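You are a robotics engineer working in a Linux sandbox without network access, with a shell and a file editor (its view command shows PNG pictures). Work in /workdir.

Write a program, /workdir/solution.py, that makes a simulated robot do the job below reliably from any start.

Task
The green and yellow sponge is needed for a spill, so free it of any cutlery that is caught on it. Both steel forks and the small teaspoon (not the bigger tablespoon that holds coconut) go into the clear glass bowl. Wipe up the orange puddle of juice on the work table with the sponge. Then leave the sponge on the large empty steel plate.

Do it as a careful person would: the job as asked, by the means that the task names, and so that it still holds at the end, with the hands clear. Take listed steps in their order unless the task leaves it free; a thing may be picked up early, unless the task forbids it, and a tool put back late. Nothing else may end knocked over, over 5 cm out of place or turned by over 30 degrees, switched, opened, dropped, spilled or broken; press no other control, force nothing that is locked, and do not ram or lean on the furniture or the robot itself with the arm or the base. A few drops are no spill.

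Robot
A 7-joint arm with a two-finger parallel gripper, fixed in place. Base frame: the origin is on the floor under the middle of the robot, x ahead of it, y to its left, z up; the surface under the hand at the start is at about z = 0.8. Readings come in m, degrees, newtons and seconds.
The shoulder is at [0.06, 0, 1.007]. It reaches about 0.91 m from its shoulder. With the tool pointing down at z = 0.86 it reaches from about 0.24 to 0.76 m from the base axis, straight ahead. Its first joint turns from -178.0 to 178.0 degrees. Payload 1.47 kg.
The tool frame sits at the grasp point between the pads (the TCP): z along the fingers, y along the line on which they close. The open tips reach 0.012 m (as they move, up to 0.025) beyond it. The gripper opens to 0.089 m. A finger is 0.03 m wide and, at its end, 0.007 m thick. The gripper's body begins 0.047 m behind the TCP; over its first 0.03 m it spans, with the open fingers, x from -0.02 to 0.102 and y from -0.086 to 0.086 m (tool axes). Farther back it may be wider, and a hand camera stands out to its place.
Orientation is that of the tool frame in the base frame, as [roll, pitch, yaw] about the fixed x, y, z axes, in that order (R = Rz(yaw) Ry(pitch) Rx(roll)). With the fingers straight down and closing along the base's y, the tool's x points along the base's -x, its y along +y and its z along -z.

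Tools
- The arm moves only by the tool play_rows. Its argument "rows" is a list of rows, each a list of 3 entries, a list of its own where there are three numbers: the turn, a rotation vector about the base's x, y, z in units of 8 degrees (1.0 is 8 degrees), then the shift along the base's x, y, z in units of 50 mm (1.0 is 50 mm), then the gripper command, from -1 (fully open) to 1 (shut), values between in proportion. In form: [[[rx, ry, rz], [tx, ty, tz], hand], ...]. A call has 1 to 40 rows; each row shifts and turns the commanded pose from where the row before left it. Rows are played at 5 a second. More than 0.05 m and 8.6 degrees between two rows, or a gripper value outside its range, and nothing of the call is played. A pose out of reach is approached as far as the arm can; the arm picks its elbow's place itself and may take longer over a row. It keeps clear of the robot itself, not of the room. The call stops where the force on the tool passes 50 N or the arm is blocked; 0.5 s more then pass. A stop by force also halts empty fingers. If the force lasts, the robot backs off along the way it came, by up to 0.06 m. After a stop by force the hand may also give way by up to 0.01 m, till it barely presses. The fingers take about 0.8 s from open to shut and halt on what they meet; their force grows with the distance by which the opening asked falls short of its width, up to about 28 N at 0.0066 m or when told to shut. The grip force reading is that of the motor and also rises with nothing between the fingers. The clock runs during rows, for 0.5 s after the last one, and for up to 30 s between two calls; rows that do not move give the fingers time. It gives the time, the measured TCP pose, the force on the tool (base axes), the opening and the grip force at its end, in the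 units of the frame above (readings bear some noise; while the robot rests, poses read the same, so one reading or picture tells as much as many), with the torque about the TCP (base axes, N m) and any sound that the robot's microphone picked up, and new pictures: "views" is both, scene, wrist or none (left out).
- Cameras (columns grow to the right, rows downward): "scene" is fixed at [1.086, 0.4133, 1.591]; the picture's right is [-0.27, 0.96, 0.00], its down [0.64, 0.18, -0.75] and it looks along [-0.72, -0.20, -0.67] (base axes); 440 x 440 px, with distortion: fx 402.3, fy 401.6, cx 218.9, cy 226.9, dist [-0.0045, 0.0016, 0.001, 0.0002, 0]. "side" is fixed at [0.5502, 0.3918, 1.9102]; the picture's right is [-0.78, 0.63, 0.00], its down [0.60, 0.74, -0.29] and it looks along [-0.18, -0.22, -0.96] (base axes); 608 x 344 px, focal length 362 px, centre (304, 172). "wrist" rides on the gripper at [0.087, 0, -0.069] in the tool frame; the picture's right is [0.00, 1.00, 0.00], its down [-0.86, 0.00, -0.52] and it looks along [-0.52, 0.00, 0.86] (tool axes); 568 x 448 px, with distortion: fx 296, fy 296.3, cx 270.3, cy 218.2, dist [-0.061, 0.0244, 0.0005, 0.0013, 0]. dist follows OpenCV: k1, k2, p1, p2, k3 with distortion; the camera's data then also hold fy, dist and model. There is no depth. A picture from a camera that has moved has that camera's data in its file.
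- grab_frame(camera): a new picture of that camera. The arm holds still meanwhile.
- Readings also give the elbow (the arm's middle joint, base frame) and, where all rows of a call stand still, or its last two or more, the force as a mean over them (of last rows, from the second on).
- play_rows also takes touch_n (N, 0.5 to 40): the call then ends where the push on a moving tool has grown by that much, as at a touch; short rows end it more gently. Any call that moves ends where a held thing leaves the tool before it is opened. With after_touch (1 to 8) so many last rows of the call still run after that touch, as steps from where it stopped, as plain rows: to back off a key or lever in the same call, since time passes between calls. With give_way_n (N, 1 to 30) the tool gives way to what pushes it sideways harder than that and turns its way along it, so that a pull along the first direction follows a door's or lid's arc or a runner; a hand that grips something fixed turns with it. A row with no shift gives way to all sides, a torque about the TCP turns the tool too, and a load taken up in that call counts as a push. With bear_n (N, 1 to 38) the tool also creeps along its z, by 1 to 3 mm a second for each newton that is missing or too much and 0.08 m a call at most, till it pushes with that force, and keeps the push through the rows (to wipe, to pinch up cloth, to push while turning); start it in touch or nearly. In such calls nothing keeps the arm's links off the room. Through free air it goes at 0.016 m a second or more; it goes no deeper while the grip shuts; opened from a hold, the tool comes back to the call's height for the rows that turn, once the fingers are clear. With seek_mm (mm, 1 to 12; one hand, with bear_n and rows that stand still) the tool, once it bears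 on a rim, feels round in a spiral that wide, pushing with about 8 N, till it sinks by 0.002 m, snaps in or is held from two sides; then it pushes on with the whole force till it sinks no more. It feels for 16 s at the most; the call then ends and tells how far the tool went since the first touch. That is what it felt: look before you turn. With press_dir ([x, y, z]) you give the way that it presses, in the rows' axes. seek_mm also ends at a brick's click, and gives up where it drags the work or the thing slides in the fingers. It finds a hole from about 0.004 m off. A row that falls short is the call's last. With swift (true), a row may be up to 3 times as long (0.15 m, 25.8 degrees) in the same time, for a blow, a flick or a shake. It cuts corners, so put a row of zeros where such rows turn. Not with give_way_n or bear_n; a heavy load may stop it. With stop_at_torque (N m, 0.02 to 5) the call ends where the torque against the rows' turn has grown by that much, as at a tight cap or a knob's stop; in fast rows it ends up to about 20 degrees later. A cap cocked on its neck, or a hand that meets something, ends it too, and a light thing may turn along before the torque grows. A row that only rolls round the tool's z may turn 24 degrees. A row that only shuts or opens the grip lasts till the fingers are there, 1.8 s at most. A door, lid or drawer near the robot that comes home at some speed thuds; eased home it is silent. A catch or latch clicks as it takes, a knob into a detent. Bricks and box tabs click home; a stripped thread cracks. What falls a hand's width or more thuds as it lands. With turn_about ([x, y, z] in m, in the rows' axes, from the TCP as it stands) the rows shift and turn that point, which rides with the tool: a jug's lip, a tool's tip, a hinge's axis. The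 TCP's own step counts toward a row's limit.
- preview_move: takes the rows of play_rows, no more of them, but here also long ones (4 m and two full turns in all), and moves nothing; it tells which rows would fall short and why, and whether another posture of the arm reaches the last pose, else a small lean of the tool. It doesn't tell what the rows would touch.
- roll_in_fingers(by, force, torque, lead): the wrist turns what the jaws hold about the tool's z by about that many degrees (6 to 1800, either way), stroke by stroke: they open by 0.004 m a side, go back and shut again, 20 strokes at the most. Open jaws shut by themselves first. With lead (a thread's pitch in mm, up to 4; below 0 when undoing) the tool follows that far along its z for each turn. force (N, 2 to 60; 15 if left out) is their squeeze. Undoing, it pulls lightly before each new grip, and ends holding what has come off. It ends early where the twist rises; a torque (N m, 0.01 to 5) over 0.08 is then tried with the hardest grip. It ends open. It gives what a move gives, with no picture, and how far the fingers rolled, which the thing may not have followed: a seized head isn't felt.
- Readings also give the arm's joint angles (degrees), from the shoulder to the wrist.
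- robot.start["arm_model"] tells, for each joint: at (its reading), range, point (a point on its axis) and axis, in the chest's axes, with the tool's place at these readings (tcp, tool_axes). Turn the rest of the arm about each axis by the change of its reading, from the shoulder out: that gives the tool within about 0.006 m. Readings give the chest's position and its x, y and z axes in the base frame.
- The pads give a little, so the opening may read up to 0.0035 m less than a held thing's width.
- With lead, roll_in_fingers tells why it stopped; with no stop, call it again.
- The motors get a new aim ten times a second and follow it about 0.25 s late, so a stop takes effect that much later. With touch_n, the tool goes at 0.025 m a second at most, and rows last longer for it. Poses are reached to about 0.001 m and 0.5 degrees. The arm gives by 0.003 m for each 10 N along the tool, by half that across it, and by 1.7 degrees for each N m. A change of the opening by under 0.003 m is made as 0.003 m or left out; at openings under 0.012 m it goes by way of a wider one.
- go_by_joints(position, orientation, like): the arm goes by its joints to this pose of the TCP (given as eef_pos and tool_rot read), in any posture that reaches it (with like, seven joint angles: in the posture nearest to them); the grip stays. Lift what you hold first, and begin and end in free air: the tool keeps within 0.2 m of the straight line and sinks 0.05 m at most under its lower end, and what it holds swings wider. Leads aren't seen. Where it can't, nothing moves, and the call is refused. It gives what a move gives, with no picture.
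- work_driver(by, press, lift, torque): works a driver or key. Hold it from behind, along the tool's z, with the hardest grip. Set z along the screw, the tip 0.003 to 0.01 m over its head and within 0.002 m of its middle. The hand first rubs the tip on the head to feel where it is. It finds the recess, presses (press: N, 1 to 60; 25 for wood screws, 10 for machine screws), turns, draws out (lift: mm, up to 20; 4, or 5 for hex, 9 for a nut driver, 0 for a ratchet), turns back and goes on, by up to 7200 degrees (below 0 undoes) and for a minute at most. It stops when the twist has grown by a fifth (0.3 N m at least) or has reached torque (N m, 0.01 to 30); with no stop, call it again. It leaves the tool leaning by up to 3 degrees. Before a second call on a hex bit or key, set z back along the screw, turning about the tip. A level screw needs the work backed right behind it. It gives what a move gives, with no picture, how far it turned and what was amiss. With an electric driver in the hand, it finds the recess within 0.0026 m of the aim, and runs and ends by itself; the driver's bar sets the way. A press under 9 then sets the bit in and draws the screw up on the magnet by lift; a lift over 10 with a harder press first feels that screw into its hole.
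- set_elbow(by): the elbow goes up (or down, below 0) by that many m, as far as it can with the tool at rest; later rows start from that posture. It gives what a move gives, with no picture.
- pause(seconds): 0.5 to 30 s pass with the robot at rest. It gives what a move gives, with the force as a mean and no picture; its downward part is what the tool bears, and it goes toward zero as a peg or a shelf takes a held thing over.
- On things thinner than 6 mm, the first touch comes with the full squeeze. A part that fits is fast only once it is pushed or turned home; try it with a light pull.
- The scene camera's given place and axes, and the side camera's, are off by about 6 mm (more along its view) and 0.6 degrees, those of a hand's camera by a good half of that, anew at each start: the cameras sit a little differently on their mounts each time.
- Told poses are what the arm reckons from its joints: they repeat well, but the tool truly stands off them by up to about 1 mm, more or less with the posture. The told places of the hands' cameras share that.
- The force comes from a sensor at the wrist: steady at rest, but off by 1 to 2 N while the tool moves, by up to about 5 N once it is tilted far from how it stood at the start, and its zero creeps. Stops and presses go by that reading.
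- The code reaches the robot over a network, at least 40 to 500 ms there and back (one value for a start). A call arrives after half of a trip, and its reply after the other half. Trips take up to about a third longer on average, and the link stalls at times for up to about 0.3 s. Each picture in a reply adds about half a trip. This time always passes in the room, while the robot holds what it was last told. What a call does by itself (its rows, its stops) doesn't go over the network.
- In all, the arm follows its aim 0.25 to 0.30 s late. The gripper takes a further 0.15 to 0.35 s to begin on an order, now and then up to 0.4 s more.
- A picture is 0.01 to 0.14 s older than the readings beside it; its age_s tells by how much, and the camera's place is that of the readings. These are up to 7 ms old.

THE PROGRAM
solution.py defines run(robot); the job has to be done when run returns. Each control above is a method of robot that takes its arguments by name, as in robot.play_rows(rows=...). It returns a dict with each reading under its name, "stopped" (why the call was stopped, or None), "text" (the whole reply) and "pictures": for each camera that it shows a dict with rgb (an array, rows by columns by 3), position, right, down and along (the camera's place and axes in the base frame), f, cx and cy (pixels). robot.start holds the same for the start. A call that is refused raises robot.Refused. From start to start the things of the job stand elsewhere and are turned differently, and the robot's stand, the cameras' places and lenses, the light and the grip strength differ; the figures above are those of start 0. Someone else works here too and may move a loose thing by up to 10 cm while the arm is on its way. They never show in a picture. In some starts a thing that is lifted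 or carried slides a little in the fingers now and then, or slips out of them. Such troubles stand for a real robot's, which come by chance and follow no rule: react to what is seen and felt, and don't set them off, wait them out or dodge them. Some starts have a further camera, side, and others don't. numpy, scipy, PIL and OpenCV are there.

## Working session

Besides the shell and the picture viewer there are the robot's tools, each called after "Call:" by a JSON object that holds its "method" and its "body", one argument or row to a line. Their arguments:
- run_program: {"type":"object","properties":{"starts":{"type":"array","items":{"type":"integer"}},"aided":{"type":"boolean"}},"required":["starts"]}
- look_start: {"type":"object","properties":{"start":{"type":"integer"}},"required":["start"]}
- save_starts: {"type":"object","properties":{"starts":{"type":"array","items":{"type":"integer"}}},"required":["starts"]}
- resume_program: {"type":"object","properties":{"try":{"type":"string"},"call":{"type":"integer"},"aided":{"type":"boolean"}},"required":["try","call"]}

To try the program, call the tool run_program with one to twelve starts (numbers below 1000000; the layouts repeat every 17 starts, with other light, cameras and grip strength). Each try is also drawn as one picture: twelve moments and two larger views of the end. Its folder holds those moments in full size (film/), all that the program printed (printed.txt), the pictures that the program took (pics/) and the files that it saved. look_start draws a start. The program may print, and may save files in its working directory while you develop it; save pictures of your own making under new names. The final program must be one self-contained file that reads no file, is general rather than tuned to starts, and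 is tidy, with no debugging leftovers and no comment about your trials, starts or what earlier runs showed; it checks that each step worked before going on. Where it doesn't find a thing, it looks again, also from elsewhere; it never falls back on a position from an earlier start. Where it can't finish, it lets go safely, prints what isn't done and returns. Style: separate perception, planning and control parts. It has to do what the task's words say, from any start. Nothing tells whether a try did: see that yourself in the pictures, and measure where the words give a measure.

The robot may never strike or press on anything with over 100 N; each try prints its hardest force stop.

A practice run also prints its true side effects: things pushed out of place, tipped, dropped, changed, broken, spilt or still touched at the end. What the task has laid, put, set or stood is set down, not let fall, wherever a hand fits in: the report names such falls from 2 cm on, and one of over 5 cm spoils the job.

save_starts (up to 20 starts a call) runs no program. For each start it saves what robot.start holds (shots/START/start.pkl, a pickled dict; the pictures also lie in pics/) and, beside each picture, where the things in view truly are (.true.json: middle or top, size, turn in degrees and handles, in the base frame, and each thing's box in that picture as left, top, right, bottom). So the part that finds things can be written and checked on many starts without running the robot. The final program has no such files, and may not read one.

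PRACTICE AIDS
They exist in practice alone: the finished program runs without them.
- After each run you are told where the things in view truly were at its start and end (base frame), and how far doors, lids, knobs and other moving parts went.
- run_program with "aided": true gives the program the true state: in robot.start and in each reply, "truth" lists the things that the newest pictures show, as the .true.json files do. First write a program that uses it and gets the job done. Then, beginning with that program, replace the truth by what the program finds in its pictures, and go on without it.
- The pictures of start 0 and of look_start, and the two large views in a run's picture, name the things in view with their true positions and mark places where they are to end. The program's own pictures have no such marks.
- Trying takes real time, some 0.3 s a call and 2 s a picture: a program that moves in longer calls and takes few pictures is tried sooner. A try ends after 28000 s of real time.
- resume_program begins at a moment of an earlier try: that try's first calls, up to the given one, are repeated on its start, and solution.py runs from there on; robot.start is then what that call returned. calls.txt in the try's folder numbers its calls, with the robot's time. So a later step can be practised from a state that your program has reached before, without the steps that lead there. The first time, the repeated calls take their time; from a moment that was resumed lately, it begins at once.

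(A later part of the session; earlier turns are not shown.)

```bash
cd /workdir; ps aux | grep python | head; ls; wc -l src/*.py; cat dev/build.sh
```

```text
agent     8237  0.0  0.0   4320  2652 ?        S    14:20   0:00 grep python
dev
log.txt
pics
runs
shots
solution.py
src
start0
  124 src/a1_head.py
  148 src/a2_models.py
  200 src/b_view.py
  193 src/c_edges.py
   96 src/d_colour.py
  190 src/e_terrain.py
  253 src/f_plan.py
  154 src/g_control.py
  398 src/h_job.py
 1756 total
#!/bin/bash
cd /workdir; cat src/*.py > solution.py
for f in "$@"; do cat dev/$f.py >> solution.py; done
python3 -m pyflakes solution.py 2>/dev/null; python3 -c "exec(open('solution.py').read())"; wc -l solution.py
```

```bash
cd /workdir; cat src/h_job.py
```

```text
# ======================================================================================
# The job
# ======================================================================================

class Hopeless(Exception):
    """A step cannot be done, and trying again will not help."""


class Job:
    """The steps of the job; each looks, plans, moves and checks, and raises a Setback if the check fails."""
    SURVEYS = 5
    WIPES = 6
    ATTEMPTS = 14

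    def __init__(self, robot):
        self.robot, self.arm, self.scene = robot, Arm(robot), Scene()
        self.surveys = 0
        self.focus = None           # where the last step went on, to be looked at after a setback
        self.taken_at = None        # the pose at which the held thing was taken
        self.failed_pinches = []
        self.spill = None           # the puddle before the first wipe
        self.wipes = 0

    # ---- looking ----

    def survey(self):
        """Look over the whole table, starting from where the start pictures show the sponge."""
        if self.surveys == self.SURVEYS:
            raise Hopeless("it was not found anywhere on the table")
        fixed = [View(picture) for name, picture in self.robot.start["pictures"].items() if name == "scene"]
        hint = self.scene.sponge or find_sponge(fixed, Grid(SHOULDER + (0.3, 0, 0), (0.8, 1.4), 0.003))
        middle = azimuth(self.robot.start["eef_pos"] if hint is None else hint.place)
        stations = survey_stations(middle, self.surveys)[::-1 if azimuth(self.arm.pose.place) > middle else 1]
        self.surveys += 1
        self.arm.rise()
        if self.arm.held is None:
            self.arm.grip(0.012)
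        views = [self.arm.look_from(stations[0])]
        for station in stations[1:]:
            with contextlib.suppress(FellShort):
                self.arm.fly([station])
            views.append(self.arm.look())
        grid = Grid(from_shoulder(middle, 0.48, TABLE_Z), (0.9, 1.6), 0.002, middle)
        if self.arm.mounting is None:
            self.arm.mounting = calibrate(views, grid)
        else:
            align(views, grid)
        self.scene.note_survey(views, grid)

    def find(self, getter):
        """Survey the table until the scene knows a thing."""
        while getter() is None:
            self.survey()
        return getter()

    def look_from_both_sides(self, place):
        return [self.arm.look_from(overhead(place, [turn])) for turn in (-60, 60)]

    def look_around(self, place):
        self.scene.note_close_look(self.look_from_both_sides(place), place)

    def dish_shift(self, dish):
        """Look for a dish from where the hand is; tell how far it is from where it was, or None."""
        old = self.scene.dishes[dish]
        edges = Edges([self.arm.look()], Grid(old, (0.5, 0.5), 0.002))
        place = find_dish(edges, dish, apart(edges.grid.points(TABLE_Z), old) < 0.14)
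        if place is None:
            return None
        self.scene.note_dish(dish, place)
        return place - old

    def go_over(self, dish, plan):
        """Carry what is held to above its planned pose in a dish that is seen to be there; give that pose."""
        arm, scene = self.arm, self.scene
        for _ in range(4):
            place = scene.dishes[dish]
            terrain = scene.terrain([arm.pose.place, place], scene.survey_views)
            pose = self.first_in_reach(plan(place, terrain))
            path = plan_carry(arm.pose, pose, arm.body, terrain, dish, place)
            shift = self.dish_shift(dish) if path and arm.glide(path) else None
            if shift is None:
                arm.travel(pose.at_height(CRUISE_Z))
                shift = self.dish_shift(dish)
            if shift is None:
                self.look_around(place)
            elif np.linalg.norm(shift) < 0.015:
                return pose.shifted(shift)
        scene.dishes[dish] = None
        raise Setback(f"the {dish.name} is not where it was")

    def is_still_there(self, dish):
        shift = self.dish_shift(dish)
        return shift is not None and np.linalg.norm(shift) < 0.015

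    def first_in_reach(self, options, pose_of=lambda pose: pose):
        """The first planned option that the robot itself says it can reach."""
        for option in options[:15]:
            if self.arm.reaches(pose_of(option)):
                return option
        raise Setback("no pose for it is within reach")

    # ---- cutlery ----

    def stow_cutlery(self):
        """Bring piece after piece to the bowl, seeking those whose place is not known."""
        while self.scene.missing():
            self.find(lambda: self.scene.dishes[BOWL])
            if self.scene.loose:
                self.put_in_bowl(*self.pick_up(self.scene.next_piece()))
            else:
                self.seek_cutlery()

    def seek_cutlery(self):
        """Look for lost pieces beside the sponge, then over the whole table, then in the bowl."""
        if self.scene.sponge is not None:
            self.look_around(self.scene.sponge.place)
        if not self.scene.loose:
            self.survey()
        if not self.scene.loose:
            self.count_bowl()

    def pick_up(self, known):
        """Take a piece by its neck; give it as last seen, and the way it is held."""
        arm, self.focus = self.arm, known.place
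        view = arm.look_from(overhead(known.place))
        piece = confirm(known, view)
        if piece is None:
            self.scene.refuted.append(known)
            raise Setback(f"the {known.kind.name} is not where it was")
        self.make_room(piece)
        views = [*self.scene.survey_views, view]
        terrain = self.scene.terrain([piece.place], views, leaving_out=known)
        if is_hemmed_in(piece, terrain):
            views += [arm.look_from(pose) for pose in flanks(piece)]
            terrain = self.scene.terrain([piece.place], views, leaving_out=known)
        pinch = self.first_in_reach(plan_pinches(piece, terrain, self.failed_pinches), lambda way: way.pose(piece))
        piece = self.straddle(piece, pinch)
        arm.grip(0.0)
        if not arm.is_gripping:
            self.failed_pinches.append(pinch)
            raise Setback(f"the fingers missed the {piece.kind.name}")
        self.scene.loose.remove(known)
        self.taken_at, self.focus, arm.held = arm.pose, None, arm.pose.to_tool(piece.points)
        arm.back_out()
        return piece, pinch

    def make_room(self, piece):
        """Push the sponge aside if a piece has fallen so close to it that no finger fits between."""
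        arm, stroke = self.arm, plan_shove(piece, self.scene.sponge)
        if stroke is not None:
            start, end = stroke
            arm.grip(0.0)
            arm.travel(start)
            arm.move(start.backed(0.04))
            if arm.feel_down(start, 0.003, 2.0):
                arm.move(arm.pose.backed(0.002))
            arm.move(end.at_height(arm.pose.place[2]), 0.004, touch_n=6.0)
            raise Setback("the sponge had to be pushed aside")

    def straddle(self, piece, pinch):
        """Bring the finger tips down on both sides of a piece, just clear of what it lies on; give it as last seen."""
        arm = self.arm
        arm.grip(LOOK_OPENING)
        arm.travel(pinch.pose(piece))
        arm.move(pinch.pose(piece).backed(0.11))
        piece = self.follow(piece)
        arm.move(pinch.pose(piece).backed(0.1))
        if arm.feel_down(pinch.pose(piece).backed(0.018), 0.005, 3.5):
            self.failed_pinches.append(pinch)
            raise Setback(f"something is in the way of the {piece.kind.name}")
        piece = self.follow(piece)
        pose = pinch.pose(piece)
        arm.move(pose.backed(0.015), 0.005)
        arm.grip(PINCH_OPENING)
        arm.feel_down(pose.backed(TABLE_Z - piece.place[2] - 0.005), 0.001, 1.5)
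        arm.move(arm.pose.backed(0.0015 if arm.tips_z > TABLE_Z + 0.015 else 0.0008))
        return piece

    def follow(self, piece):
        """Look again at a piece under the hand."""
        piece = refit(piece, [self.arm.look()], 0.008, 3)
        if piece.score < 0.45 * piece.kind.least_fit:
            raise Setback(f"the {piece.kind.name} has been moved")
        return piece

    def put_in_bowl(self, piece, pinch):
        """Lower the held piece until it touches deep in the bowl, and only then let go."""
        arm = self.arm
        shunned = [other.yaw + pinch.turn for other in self.scene.stowed]

        def plan(bowl, terrain):
            return plan_into_bowl(piece.kind, arm.held, self.taken_at, bowl, terrain, shunned)

        for slack in (0.015, 0.02, 0.025, 0.035):
            pose = self.go_over(BOWL, plan)
            arm.move(pose.at_height(min(arm.pose.place[2], pose.place[2] + 0.1)))
            if not arm.feel_down(pose.shifted(0.02 * UP), 0.005, 3.5):
                arm.feel_down(pose.shifted(-0.015 * UP), 0.002, 2.0)
            if self.is_still_there(BOWL) and arm.pose.place[2] < pose.place[2] + slack:
                break
            shunned.append(pose.heading)
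        else:
            raise Setback(f"the {piece.kind.name} does not go down into the bowl")
        laid = laid_piece(piece, arm.pose, arm.held, pinch)
        self.failed_pinches, self.focus = [], self.scene.dishes[BOWL]
        arm.release(RELEASE_OPENING)
        arm.withdraw()
        self.check_bowl(laid)

    def check_bowl(self, laid):
        """See that a piece let go in the bowl has stayed there; if it is hidden, that it lies nowhere around."""
        scene, bowl = self.scene, self.scene.dishes[BOWL]
        seen = find_in_bowl(self.look_into_bowl(), bowl, laid.kind, scene.stowed)
        if seen is None:
            views = self.look_from_both_sides(bowl)
            seen = next(filter(None, (find_in_bowl(view, bowl, laid.kind, scene.stowed) for view in views)), None)
            if seen is None:
                self.note_strays(views, bowl)
        if laid.kind in scene.missing(besides=scene.loose):
            scene.stowed.append(seen or laid)

    def note_strays(self, views, place):
        """Take note of pieces that have newly turned up around a place, if a look from above bears them out."""
        scene, known = self.scene, list(self.scene.loose)
        scene.note_close_look(views, place)
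        scene.loose = [piece for piece in scene.loose if any(piece.coincides(other) for other in known)
                       or confirm(piece, self.arm.look_from(overhead(piece.place)))]

    def look_into_bowl(self):
        return self.arm.look_from(overhead(self.scene.dishes[BOWL], height=0.42))

    def count_bowl(self):
        """Take note of lost pieces that have fallen into the bowl."""
        scene, view = self.scene, self.look_into_bowl()
        for kind in scene.missing(besides=scene.loose):
            seen = find_in_bowl(view, scene.dishes[BOWL], kind, scene.stowed)
            scene.stowed += [] if seen is None else [seen]

    # ---- sponge ----

    def take_sponge(self):
        """Take the sponge across its width, once its top is seen to be bare."""
        arm = self.arm
        if arm.held is not None:
            return
        known = self.find(lambda: self.scene.sponge)
        self.focus = known.place
        view = arm.look_from(overhead(known.place))
        sponge = self.follow_sponge(known, view, 0.02)
        if sponge.bare < 0.93:
            raise Setback("something still lies on the sponge")
        terrain = self.scene.terrain([sponge.place], [*self.scene.survey_views, view], leaving_out=known)
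        way = self.first_in_reach(plan_sponge_grips(sponge, terrain), lambda way: sponge_grip(sponge, *way))
        arm.grip(FULLY_OPEN)
        arm.travel(sponge_grip(sponge, *way))
        arm.move(sponge_grip(sponge, *way).backed(0.06))
        sponge = self.follow_sponge(sponge, arm.look(), 0.01)
        arm.move(sponge_grip(sponge, *way).backed(0.035))
        if arm.feel_down(sponge_grip(sponge, *way), 0.005, 3.5):
            raise Setback("something is in the way of the sponge")
        sponge = self.follow_sponge(sponge, arm.look(), 0.012)
        arm.grip(SPONGE_SQUEEZE)
        if not arm.is_gripping:
            raise Setback("the fingers missed the sponge")
        self.scene.sponge = None
        self.taken_at, self.focus, arm.held = arm.pose, None, arm.pose.to_tool(sponge.points)
        arm.withdraw()
        if not shows_sponge(arm.look()):
            raise Setback("what the hand holds is not the sponge")

    @staticmethod
    def follow_sponge(known, view, tolerance):
        sponge = find_sponge([view], Grid(known.place, (0.3, 0.3), 0.002))
        if sponge is None or apart(sponge.place, known.place) > tolerance:
            raise Setback("the sponge has been moved")
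        return replace(sponge, yaw=known.yaw + wrap(sponge.yaw - known.yaw, 180))

    def wipe_juice(self):
        """Wipe over the whole puddle, then over what is seen to be left of it."""
        spill = self.spill = self.spill or self.study_spill()
        self.take_sponge()
        wet = spill.points
        for _ in range(2):
            self.wipe(wet)
            self.wipes += 1
            wet = spill.left_in(self.arm.look_from(past_the_sponge(spill.middle)))
            if len(wet) == 0:
                return
        if self.wipes >= self.WIPES:
            raise Hopeless("some juice does not come off")
        raise Setback("the sponge does not wipe well as it is held")

    def study_spill(self):
        """See the puddle from where it will be checked after wiping."""
        middle = self.find(lambda: self.scene.puddle).mean(0)
        views = [self.arm.look_from(past_the_sponge(middle))]
        spill = find_spill(views, middle) or find_spill(self.scene.survey_views, middle)
        if spill is None:
            self.scene.puddle = None
            raise Setback("the puddle is not where it was seen")
        return spill

    def wipe(self, wet):
        """One pass to and fro over the wet points, bearing down lightly."""
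        arm = self.arm
        corners = plan_wipe(wet, arm.held, self.scene.terrain([wet.mean(0)], views=[]))
        if not corners:
            raise Hopeless("there is no room for the sponge")
        arm.travel(corners[0])
        arm.move(corners[0].shifted(0.035 * UP))
        if not arm.feel_down(corners[0].shifted(-0.012 * UP), 0.002, 3.0) or arm.pose.place[2] > SPONGE_TOP + 0.02:
            raise Setback("the sponge did not come down on the table")
        arm.rub(corners[1:], 5.0)
        arm.withdraw()

    def park_sponge(self):
        """Set the sponge down on the plate, and see that it lies there."""
        arm, scene = self.arm, self.scene
        self.find(lambda: scene.dishes[PLATE])
        self.take_sponge()
        for _ in range(4):
            pose = self.go_over(PLATE, lambda plate, terrain: plan_onto_plate(arm.held, plate, terrain))
            arm.move(pose.shifted(0.05 * UP))
            arm.feel_down(pose.shifted(-0.015 * UP), 0.003, 2.5)
            if self.is_still_there(PLATE) and arm.pose.place[2] < pose.place[2] + 0.018:
                break
        else:
            raise Setback("the sponge does not go down on the plate")
        self.focus = scene.dishes[PLATE]
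        arm.release(0.08)
        arm.withdraw()
        scene.note_close_look([arm.look_from(overhead(self.focus))], self.focus)
        if scene.sponge is None or apart(scene.sponge.points, scene.dishes[PLATE]).max() > PLATE.radius:
            raise Setback("the sponge is not seen on the plate")

    # ---- setbacks ----

    def let_go(self):
        """Set down what is held where it was taken, and get clear."""
        arm = self.arm
        if arm.held is not None and arm.is_gripping:
            self.focus = self.taken_at.place
            arm.travel(self.taken_at)
            arm.move(self.taken_at.backed(0.05))
            arm.feel_down(self.taken_at.at_height(TABLE_Z + 0.02), 0.002, 3.0)
        if self.focus is None:
            self.focus = arm.pose.place
        if arm.is_gripping:
            arm.release(FULLY_OPEN if arm.reading["width"] > LOOK_OPENING else LOOK_OPENING)
        arm.held = None
        arm.withdraw()

    def recover(self):
        """Get clear, and look afresh at where the trouble was."""
        self.let_go()
        self.look_around(self.focus)
        bowl = self.scene.dishes[BOWL]
        if bowl is not None and apart(bowl, self.focus) < Scene.CLOSE_RANGE and self.scene.missing(self.scene.loose):
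            self.count_bowl()
        self.focus = None

    def persist(self, step):
        """Do a step, looking again after each setback; give what went wrong if it stays undone."""
        trouble = None
        for _ in range(self.ATTEMPTS):
            try:
                if trouble is not None:
                    self.recover()
                step()
                return None
            except (Setback, self.robot.Refused) as error:
                trouble = error
            except Hopeless as error:
                return error
        return trouble

    def attempt(self, step):
        """Persist with a step; if it stays undone, let go safely and give the reason."""
        self.surveys = 0
        trouble = self.persist(step)
        if trouble is not None:
            self.persist(self.let_go)
        return trouble


def run(robot):
    """Do the steps in their order; a lost piece that turns up later is still put into the bowl."""
    job = Job(robot)
    cutlery = job.attempt(job.stow_cutlery)
    juice = job.attempt(job.wipe_juice)
    sponge = job.attempt(job.park_sponge)
    if job.scene.loose:
        cutlery = job.attempt(job.stow_cutlery)
    for trouble, aim in ((cutlery, "put the forks and the teaspoon into the bowl"), (juice, "wipe up the juice"),
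                         (sponge, "leave the sponge on the plate")):
        if trouble is not None:
            print(f"Not done: {aim} ({trouble}).")
```

```bash
cd /workdir; cat src/a1_head.py src/a2_models.py src/c_edges.py
```

```text
"""Clear the cutlery into the glass bowl, wipe up the juice, put the sponge on the steel plate.

Parts: models of the hand and the things, perception (pictures to places), planning (places to
hand poses), control (hand poses to robot calls) and the job that ties them together.
Lengths are in metres, angles in degrees, places in the base frame.
"""
import contextlib
import itertools
from dataclasses import dataclass, replace

import cv2
import numpy as np
from scipy import ndimage, optimize
from scipy.spatial.transform import Rotation

# ======================================================================================
# Models: geometry and the hand
# ======================================================================================

UP = np.array([0.0, 0.0, 1.0])
SHOULDER = np.array([0.06, 0.0, 1.007])
TABLE_Z = 0.8
FULLY_OPEN = 0.089
TOOL_DOWN = np.diag([1.0, -1.0, -1.0])
CAMERA_ON_TOOL = np.array([0.087, 0.0, -0.069])
CAMERA_DOWN_PITCH = 31.0


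def unit(angle):
    """Level unit vector with this bearing."""
    return np.array([np.cos(np.radians(angle)), np.sin(np.radians(angle)), 0.0])


def level_axes(yaw):
    """Rows: along the bearing, to the left of it, up."""
    return np.array([unit(yaw), unit(yaw + 90), UP])


def wrap(angle, period=360.0):
    return (angle + period / 2) % period - period / 2


def bearing(vector):
    return float(np.degrees(np.arctan2(vector[1], vector[0])))


def apart(a, b):
    """Level distance between points."""
    return np.linalg.norm(np.asarray(a)[..., :2] - np.asarray(b)[..., :2], axis=-1)


def at_height(point, z):
    return np.array([point[0], point[1], z])


def azimuth(point):
    return bearing(np.asarray(point)[:2] - SHOULDER[:2])


def from_shoulder(angle, radius, z):
    return at_height(SHOULDER + radius * unit(angle), z)


def lattice(*values):
    return np.array(list(itertools.product(*values)))


@dataclass(frozen=True, eq=False)
class Pose:
    """The hand: fingers down, camera side toward heading and raised by pitch, leaned by roll."""
    place: np.ndarray
    heading: float
    pitch: float = 0.0
    roll: float = 0.0

    @classmethod
    def from_axes(cls, place, axes):
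        heading, roll, dip = Rotation.from_matrix(axes @ TOOL_DOWN).as_euler("ZXY", degrees=True)
        return cls(np.array(place, float), heading, -dip, roll)

    @property
    def axes(self):
        turn = Rotation.from_euler("ZXY", [self.heading, self.roll, -self.pitch], degrees=True)
        return turn.as_matrix() @ TOOL_DOWN

    def shifted(self, by):
        return replace(self, place=self.place + by)

    def backed(self, distance):
        return self.shifted(-distance * self.axes[:, 2])

    def at_height(self, z):
        return replace(self, place=at_height(self.place, z))

    def bringing(self, tool_point, target):
        """The same attitude, placed so that this point of the tool is at the target."""
        return replace(self, place=target - self.axes @ tool_point)

    def to_base(self, points):
        return self.place + points @ self.axes.T

    def to_tool(self, points):
        return (points - self.place) @ self.axes


def tip_reach(width):
    """How far the finger tips stand beyond the TCP at this opening."""
    return float(np.interp(width, [0.025, 0.04, 0.06, FULLY_OPEN], [0.0252, 0.0243, 0.0213, 0.0125]))


def finger_tiers(width, side):
    """Cross sections of one finger with its links from the tip back, in the tool frame."""
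    tiers = [(0.0, 0.008), (0.016, 0.008), (0.018, 0.013), (0.039, 0.013),
             (0.05, 0.022), (0.06, 0.031), (0.068, 0.048)]
    return [lattice(np.linspace(-0.015, 0.015, 5), side * (width / 2 + np.array([0, thick / 2, thick])),
                    [tip_reach(width) - back]) for back, thick in tiers]


def hand_points(width):
    """Points all over the fingers, the gripper's body and the camera, in the tool frame."""
    body = lattice(np.linspace(-0.03, 0.03, 7), np.linspace(-0.052, 0.052, 11), [-0.042, -0.07, -0.1])
    camera = lattice(np.linspace(0.04, 0.102, 7), [-0.014, 0.0, 0.014], [-0.047, -0.08])
    return np.vstack([*finger_tiers(width, -1), *finger_tiers(width, 1), body, camera])


# ======================================================================================
# Models: the things
# ======================================================================================

@dataclass(frozen=True, eq=False)
class Outline:
    """Edge marks of a thing; each row: along, across, height, bearing of the edge's normal, weight."""
    marks: np.ndarray
    doubt: float = 0.0      # how much better than usual it must fit to be believed

    @property
    def points(self):
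        return self.marks[self.marks[:, 4] > 0, :3]

    def sloped(self, angle):
        """With the head lowered by this angle."""
        marks, pivot = self.marks.copy(), 0.008 * UP
        marks[:, :3] = Rotation.from_euler("y", angle, degrees=True).apply(marks[:, :3] - pivot) + pivot
        return replace(self, marks=marks)


def cutlery_outline(profile, tines, roll):
    """Outline of a piece at rest, rolled about its length; profile rows: along, half width, height in mm."""
    turn = Rotation.from_euler("x", roll, degrees=True)
    cos, sin, _ = unit(roll)
    rims = [turn.apply(profile * (1, side, 1) - (0, 0, 6)) + (0, 1.7 * side * np.sign(cos) * abs(sin), 0)
            for side in (-1, 1)]
    marks = [(*(rims[0][0] + rims[1][0]) / 2, 0.0, 2.0)]
    for rim in rims:
        run = np.concatenate([[0], np.cumsum(np.linalg.norm(np.diff(rim[:, :2], axis=0), axis=1))])
        for distance in np.arange(8, run[-1] - 2, 8):
            before, mark, after = np.transpose([np.interp(distance + np.array([-2, 0, 2]), run, x) for x in rim.T])
            marks.append((*mark, 90 + bearing(after - before), 1.0))
        marks += [(rim[0, 0] - beyond, *rim[1, 1:], 90.0, -1.0) for beyond in (9, 16)]
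    if abs(cos) > 0.9:
        marks += [(*turn.apply((along, across, height - 6)), 90.0, 0.6)
                  for along, height in tines for across in (-8.9, -4.7, -2.1, 2.1, 4.7, 8.9)]
    marks, body = np.array(marks), np.vstack(rims)
    lowest, tilt = max(((body[:, 2] + tilt * body[:, 0]).min(), tilt) for tilt in np.linspace(-0.2, 0.2, 81))
    marks[:, 2] += tilt * marks[:, 0] - lowest + 1.5
    return Outline(marks / (1000, 1000, 1000, 1, 1), doubt=0.13 if roll else 0.0)


def ring_outline(*rings):
    """Outline from circles given as (radius, height)."""
    return Outline(np.array([(*(radius * unit(angle)[:2]), height, angle, 1.0)
                             for radius, height in rings for angle in range(0, 360, 10)]))


class Kind:
    """A kind of cutlery: its outlines, how well they must fit, and how it comes to rest in the bowl."""

    def __init__(self, name, profile, least_fit, tines=(), rolls=(180,), rest_height=0.0, rest_slope=0.0):
        self.name, self.least_fit = name, least_fit
        self.rest_height, self.rest_slope = rest_height, rest_slope
        self.length = np.ptp(profile[:, 0]) / 1000
        self.face_up, *self.tumbled = (cutlery_outline(profile, tines, roll) for roll in (0, *rolls))


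@dataclass(frozen=True, eq=False)
class Piece:
    """A piece of cutlery as seen: place is under its middle, yaw points to its head."""
    kind: Kind
    outline: Outline
    place: np.ndarray
    yaw: float
    score: float

    @property
    def points(self):
        return self.place + self.outline.points @ level_axes(self.yaw)

    @property
    def is_on_sponge(self):
        return self.place[2] > TABLE_Z + 0.015

    def spot(self, along):
        """The middle of its cross section this far toward the head."""
        near = np.abs(self.outline.points[:, 0] - along) < 0.009
        return self.place + np.array([along, *self.outline.points[near, 1:].mean(0)]) @ level_axes(self.yaw)

    @property
    def evidence(self):
        """The fit, with a long outline counting for more than a short one."""
        return (self.score - self.outline.doubt) * np.sqrt(self.kind.length)

    def coincides(self, other):
        along, across, _ = level_axes(self.yaw) @ (other.place - self.place)
        return abs(wrap(self.yaw - other.yaw, 180)) < 15 and abs(across) < 0.012 + 0.1 * abs(along) < 0.026


@dataclass(frozen=True, eq=False)
class Sponge:
    """The sponge as seen: place is the middle of its top, bare the share of the top that shows."""
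    place: np.ndarray
    yaw: float
    bare: float

    @property
    def points(self):
        half = SPONGE_SIZE[:2] / 2
        box = lattice(np.linspace(-1, 1, 7) * half[0], np.linspace(-1, 1, 5) * half[1], [0.0, -SPONGE_SIZE[2]])
        return self.place + box @ level_axes(self.yaw)

    def covers(self, points, margin=0.0):
        offsets = np.abs((points - self.place) @ level_axes(self.yaw).T)
        return (offsets[..., :2] < SPONGE_SIZE[:2] / 2 + margin).all(-1)


SPOON_PROFILE = np.array([(-70, 0, 2), (-67, 4.2, 2), (-50, 4.2, 2), (-25, 3.3, 6), (0, 2.4, 10), (25, 2, 11),
                          (31, 9, 10), (39, 13.5, 9), (48, 14.5, 9), (57, 12.5, 9), (65, 7.5, 9), (70, 0, 9)])
FORK_PROFILE = np.array([(-97.5, 0, 2), (-95, 5.4, 2), (-75, 5.4, 2), (-45, 4.9, 5), (-25, 3.8, 8), (-5, 2.9, 10),
                         (10, 2.6, 11), (16, 3.2, 11), (28, 7.7, 9), (36, 11, 7), (46, 12.3, 3.5), (58, 12, 1),
                         (70, 12, 3), (85, 11.5, 10), (97.5, 11, 20)])
FORK = Kind("fork", FORK_PROFILE, 0.27, tines=[(56, 1), (70, 3), (85, 10)], rolls=(180, 97, -97, 50, -50),
            rest_height=0.052, rest_slope=33.0)
TEASPOON = Kind("teaspoon", SPOON_PROFILE, 0.5, rest_height=0.026, rest_slope=25.0)
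TABLESPOON = Kind("tablespoon", SPOON_PROFILE * 1.36, 0.33)


@dataclass(frozen=True, eq=False)
class Dish:
    """A round dish: its outline, and its upper face as rows of (radius, height)."""
    name: str
    outline: Outline
    face: np.ndarray

    @property
    def radius(self):
        return self.face[-1, 0]

    @property
    def height(self):
        return self.face[-1, 1]

    def points(self, place):
        square = lattice(*[np.linspace(-self.radius, self.radius, 21)] * 2, [0.0])
        return place + square[np.linalg.norm(square, axis=1) <= self.radius]


BOWL = Dish("bowl", ring_outline((0.096, 0.085), (0.0935, 0.089), (0.0435, 0.003), (0.037, 0.003)),
            np.array([(0.04, 0.004), (0.052, 0.012), (0.063, 0.022), (0.075, 0.041), (0.084, 0.061),
                      (0.093, 0.089), (0.099, 0.089)]))
PLATE = Dish("plate", ring_outline((0.104, 0.019)), np.array([(0.09, 0.003), (0.1, 0.019), (0.105, 0.019)]))
SPONGE_SIZE = np.array([0.09, 0.06, 0.032])
SPONGE_TOP = TABLE_Z + SPONGE_SIZE[2]


# ======================================================================================
# Perception: things known by their outline
# ======================================================================================

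EDGE_DIRECTIONS = 12
ALL_YAWS = np.arange(0, 360, 3)
DISH_FIT = 0.27
OPPONENT_COLOURS = np.array([[1 / 3, 1 / 3, 1 / 3], [1.0, 0.0, -1.0], [-0.7, 1.4, -0.7]], np.float32)


def edge_strength(rgb, cell):
    """For each direction, how much an edge across it stands out from its surroundings (about 0 to 1)."""
    colours = blur(rgb @ OPPONENT_COLOURS.T, 0.6)
    dx, dy = (cv2.Sobel(colours, cv2.CV_32F, *order, ksize=1) for order in ((1, 0), (0, 1)))
    offsets = np.moveaxis(np.indices((13, 13))[::-1] - 6, 0, -1)
    length = min(0.003 / cell, 3.0)
    layers = []
    for k in range(EDGE_DIRECTIONS):
        normal, tangent = (unit(180 * k / EDGE_DIRECTIONS + turn)[:2] for turn in (0, 90))
        streak = np.exp(-0.5 * ((offsets @ normal / 0.5) ** 2 + (offsets @ tangent / length) ** 2))
        step = cv2.filter2D(cv2.addWeighted(dx, normal[0], dy, normal[1], 0), -1, streak / streak.sum())
        size = np.sqrt(cv2.transform(step * step, np.ones((1, 3))))
        span = int(0.04 / cell) | 1
        usual = cv2.blur(size, (span, span)) + 2
        layers.append((size - usual) / (size + usual))
    return 2 * np.array(layers)


class Edges:
    """Edges of several views on one grid, for any height."""
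    LEVEL = 0.004

    def __init__(self, views, grid):
        self.views, self.grid, self.levels = views, grid, {}

    def at(self, z):
        level = round((z - TABLE_Z) / self.LEVEL)
        if level not in self.levels:
            self.levels[level] = fuse(self.views, self.grid, TABLE_Z + level * self.LEVEL,
                                      lambda rgb: edge_strength(rgb, self.grid.cell), EDGE_DIRECTIONS)
        return self.levels[level]

    def fit(self, outline, base, yaw):
        """How well the outline fits, for each cell as its middle, on a support at height base."""
        rows, columns = self.grid.shape
        score = np.zeros((rows, columns), np.float32)
        turn = yaw - self.grid.yaw
        shifts = np.rint(outline.marks[:, :2] @ level_axes(turn)[:2, :2] / self.grid.cell)
        for (du, dv), (_, _, height, normal, weight) in zip(shifts.astype(int), outline.marks):
            if abs(du) < columns and abs(dv) < rows:
                layer = self.at(base + height)[round((normal + turn) * EDGE_DIRECTIONS / 180) % EDGE_DIRECTIONS]
                source = layer[max(dv, 0):rows + min(dv, 0), max(du, 0):columns + min(du, 0)]
                target = score[max(-dv, 0):rows - max(dv, 0), max(-du, 0):columns - max(du, 0)]
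                cv2.scaleAdd(source, weight, target, target)
        return score / np.maximum(outline.marks[:, 4], 0).sum()

    def search(self, outline, base, yaws=(0.0,), count=1, spacing=0.03, allowed=None):
        """The best (score, place, yaw) of an outline, at most one within each spacing."""
        best = np.full(self.grid.shape, -1, np.float32)
        best_yaw = np.zeros(self.grid.shape, np.float32)
        for yaw in yaws:
            score = self.fit(outline, base, yaw)
            best_yaw[score > best] = yaw
            np.maximum(best, score, best)
        if allowed is not None:
            best[~allowed] = -1
        found = []
        for _ in range(count):
            _, score, _, cell = cv2.minMaxLoc(best)
            found.append((score, at_height(self.grid.to_world(cell), base), float(best_yaw[cell[::-1]])))
            cv2.circle(best, cell, int(spacing / self.grid.cell), -1, -1)
        return found


def find_dish(edges, dish, allowed=None):
    """The dish's place on the table, or None."""
    score, place, _ = edges.search(dish.outline, TABLE_Z, allowed=allowed)[0]
    seen = np.any([view.sees(place + dish.outline.points) for view in edges.views], axis=0).mean()
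    return place if score > DISH_FIT * max(seen, 0.5) else None


def face_up(kind):
    return [kind.face_up]


def any_way_up(kind):
    """The shapes of a piece that may have tumbled."""
    return [kind.face_up, *kind.tumbled]


def leaning(kind):
    """The shapes of a piece at rest in the bowl: on its bottom, head down or up, or tumbled on top of others."""
    return ([kind.face_up.sloped(slope) for slope in (kind.rest_slope - 3, kind.rest_slope - 12, -kind.rest_slope)]
            + [outline.sloped(kind.rest_slope - 7) for outline in kind.tumbled])


def match_cutlery(edges, kind, shapes, base, yaws, allowed, count=1):
    """The best fits of each shape of a kind, good or not."""
    return [Piece(kind, outline, place, yaw, score) for outline in shapes(kind)
            for score, place, yaw in edges.search(outline, base, yaws, count, 0.015, allowed)]


def best_of(pieces):
    return max(pieces, key=lambda piece: piece.evidence)


def refit(piece, views, reach, turn, shapes=None, cell=0.001):
    """The best fit of this kind of piece within reach and turn of where it is thought to lie."""
    grid = Grid(piece.place, (0.25 + 2 * reach, 0.08 + 2 * reach), cell, piece.yaw)
    offsets = np.abs((grid.points(piece.place[2]) - piece.place) @ level_axes(piece.yaw).T)
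    allowed = (offsets[..., 0] <= reach) & (offsets[..., 1] <= min(reach, 0.014))
    return best_of(match_cutlery(Edges(views, grid), piece.kind, shapes or (lambda kind: [piece.outline]),
                                 piece.place[2], piece.yaw + np.linspace(-turn, turn, 13), allowed))


def stands_out(piece, view):
    """By how many grey levels the handle differs more from its two sides than they do from each other."""
    line = np.array([piece.spot(along) for along in np.linspace(-0.42, 0.05, 16) * piece.kind.length])
    sides = line + np.multiply.outer([-0.011, -0.002, 0.0, 0.002, 0.011], unit(piece.yaw + 90))[:, None]
    left, *middle, right = sample(view.rgb, view.project(sides)) @ OPPONENT_COLOURS.T
    detour = np.linalg.norm(middle - left, axis=-1) + np.linalg.norm(middle - right, axis=-1)
    return np.median((detour.max(0) / 2 - np.linalg.norm(left - right, axis=-1)) * view.sees(line))


def is_credible(piece, views):
    """Whether the outline fits well and its handle is more than a mere edge, such as the table's."""
    nearest = sorted(views, key=lambda view: apart(view.place, piece.place) - view.sees(piece.points).mean())[:2]
    return (piece.score > piece.kind.least_fit + piece.outline.doubt
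            and any(stands_out(piece, view) > 4 for view in nearest))


def head_fit(piece, views):
    marks = piece.outline.marks
    head = Outline(marks[marks[:, 0] > 0.14 * piece.kind.length])
    return refit(replace(piece, outline=head), views, 0.002, 0.5).score


def is_distinct(piece, views):
    """Whether both the whole and its head fit as well as those of a real piece do in a look from close by."""
    return piece.score > 0.46 and head_fit(piece, views) > 0.22


def identify(piece, views):
    """The piece, or the big spoon if that fits the same thing about as well; the head counts twice."""
    spoon = best_of([refit(replace(piece, kind=TABLESPOON, yaw=piece.yaw + turn), views, 0.04, 6, face_up, 0.0015)
                     for turn in (0, 180)])
    lead = piece.score - spoon.score + head_fit(piece, views) - head_fit(spoon, views)
    return piece if lead > 0.1 else spoon


def confirm(piece, view):
    """The piece as a new view shows it, or None if it is not there."""
    piece = refit(piece, [view], 0.012, 9, any_way_up, 0.0015)
    return piece if is_distinct(piece, [view]) and identify(piece, [view]) is piece else None


def assign(candidates, wanted, taken=()):
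    """For the wanted kinds, the best candidates that explain different things."""
    kept, wanted = [], list(wanted)
    for piece in sorted(candidates, key=lambda piece: -piece.evidence):
        if piece.kind in wanted and not any(piece.coincides(other) for other in (*taken, *kept)):
            kept.append(piece)
            wanted.remove(piece.kind)
    return kept


def cutlery_candidates(edges, kinds, shapes, allowed, sponge):
    """Credible fits of these kinds in the allowed cells, on the table or on the sponge, or of the big spoon."""
    supports = [(edges, TABLE_Z, allowed)]
    if sponge is not None:
        top = Edges(edges.views, Grid(sponge.place, (0.33, 0.33), 0.0015))
        supports = [(edges, TABLE_Z, allowed & ~sponge.covers(edges.grid.points(TABLE_Z))),
                    (top, SPONGE_TOP - 0.004, sponge.covers(top.grid.points(SPONGE_TOP), 0.014))]
    pieces = []
    for kind in dict.fromkeys(kinds):
        hints = [piece for support, base, cells in supports
                 for piece in match_cutlery(support, kind, shapes, base, ALL_YAWS, cells, 4)]
        pieces += [refit(hint, edges.views, 0.006, 3, cell=0.0015)
                   for hint in assign(hints, [kind] * 5) if hint.score > 0.7 * kind.least_fit]
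    pieces = [piece for piece in pieces if is_credible(piece, edges.views)]
    return [identify(piece, edges.views) for piece in assign(pieces, [FORK, TEASPOON] * 5)]


def find_in_bowl(view, bowl, kind, stowed):
    """The best fit of one more piece of this kind in the bowl, or None."""
    edges = Edges([view], Grid(bowl, (0.3, 0.3), 0.0015))
    allowed = apart(edges.grid.points(0.0), bowl) < 0.055
    hints = match_cutlery(edges, kind, leaning, TABLE_Z + kind.rest_height, ALL_YAWS, allowed, 4)
    fits = [refit(hint, [view], 0.004, 3) for hint in assign(hints, [kind] * 6, stowed)]
    sure = [piece for piece in fits if piece.score > kind.least_fit + 2 * piece.outline.doubt]
    return next(iter(assign(sure, [kind], stowed)), None)
```

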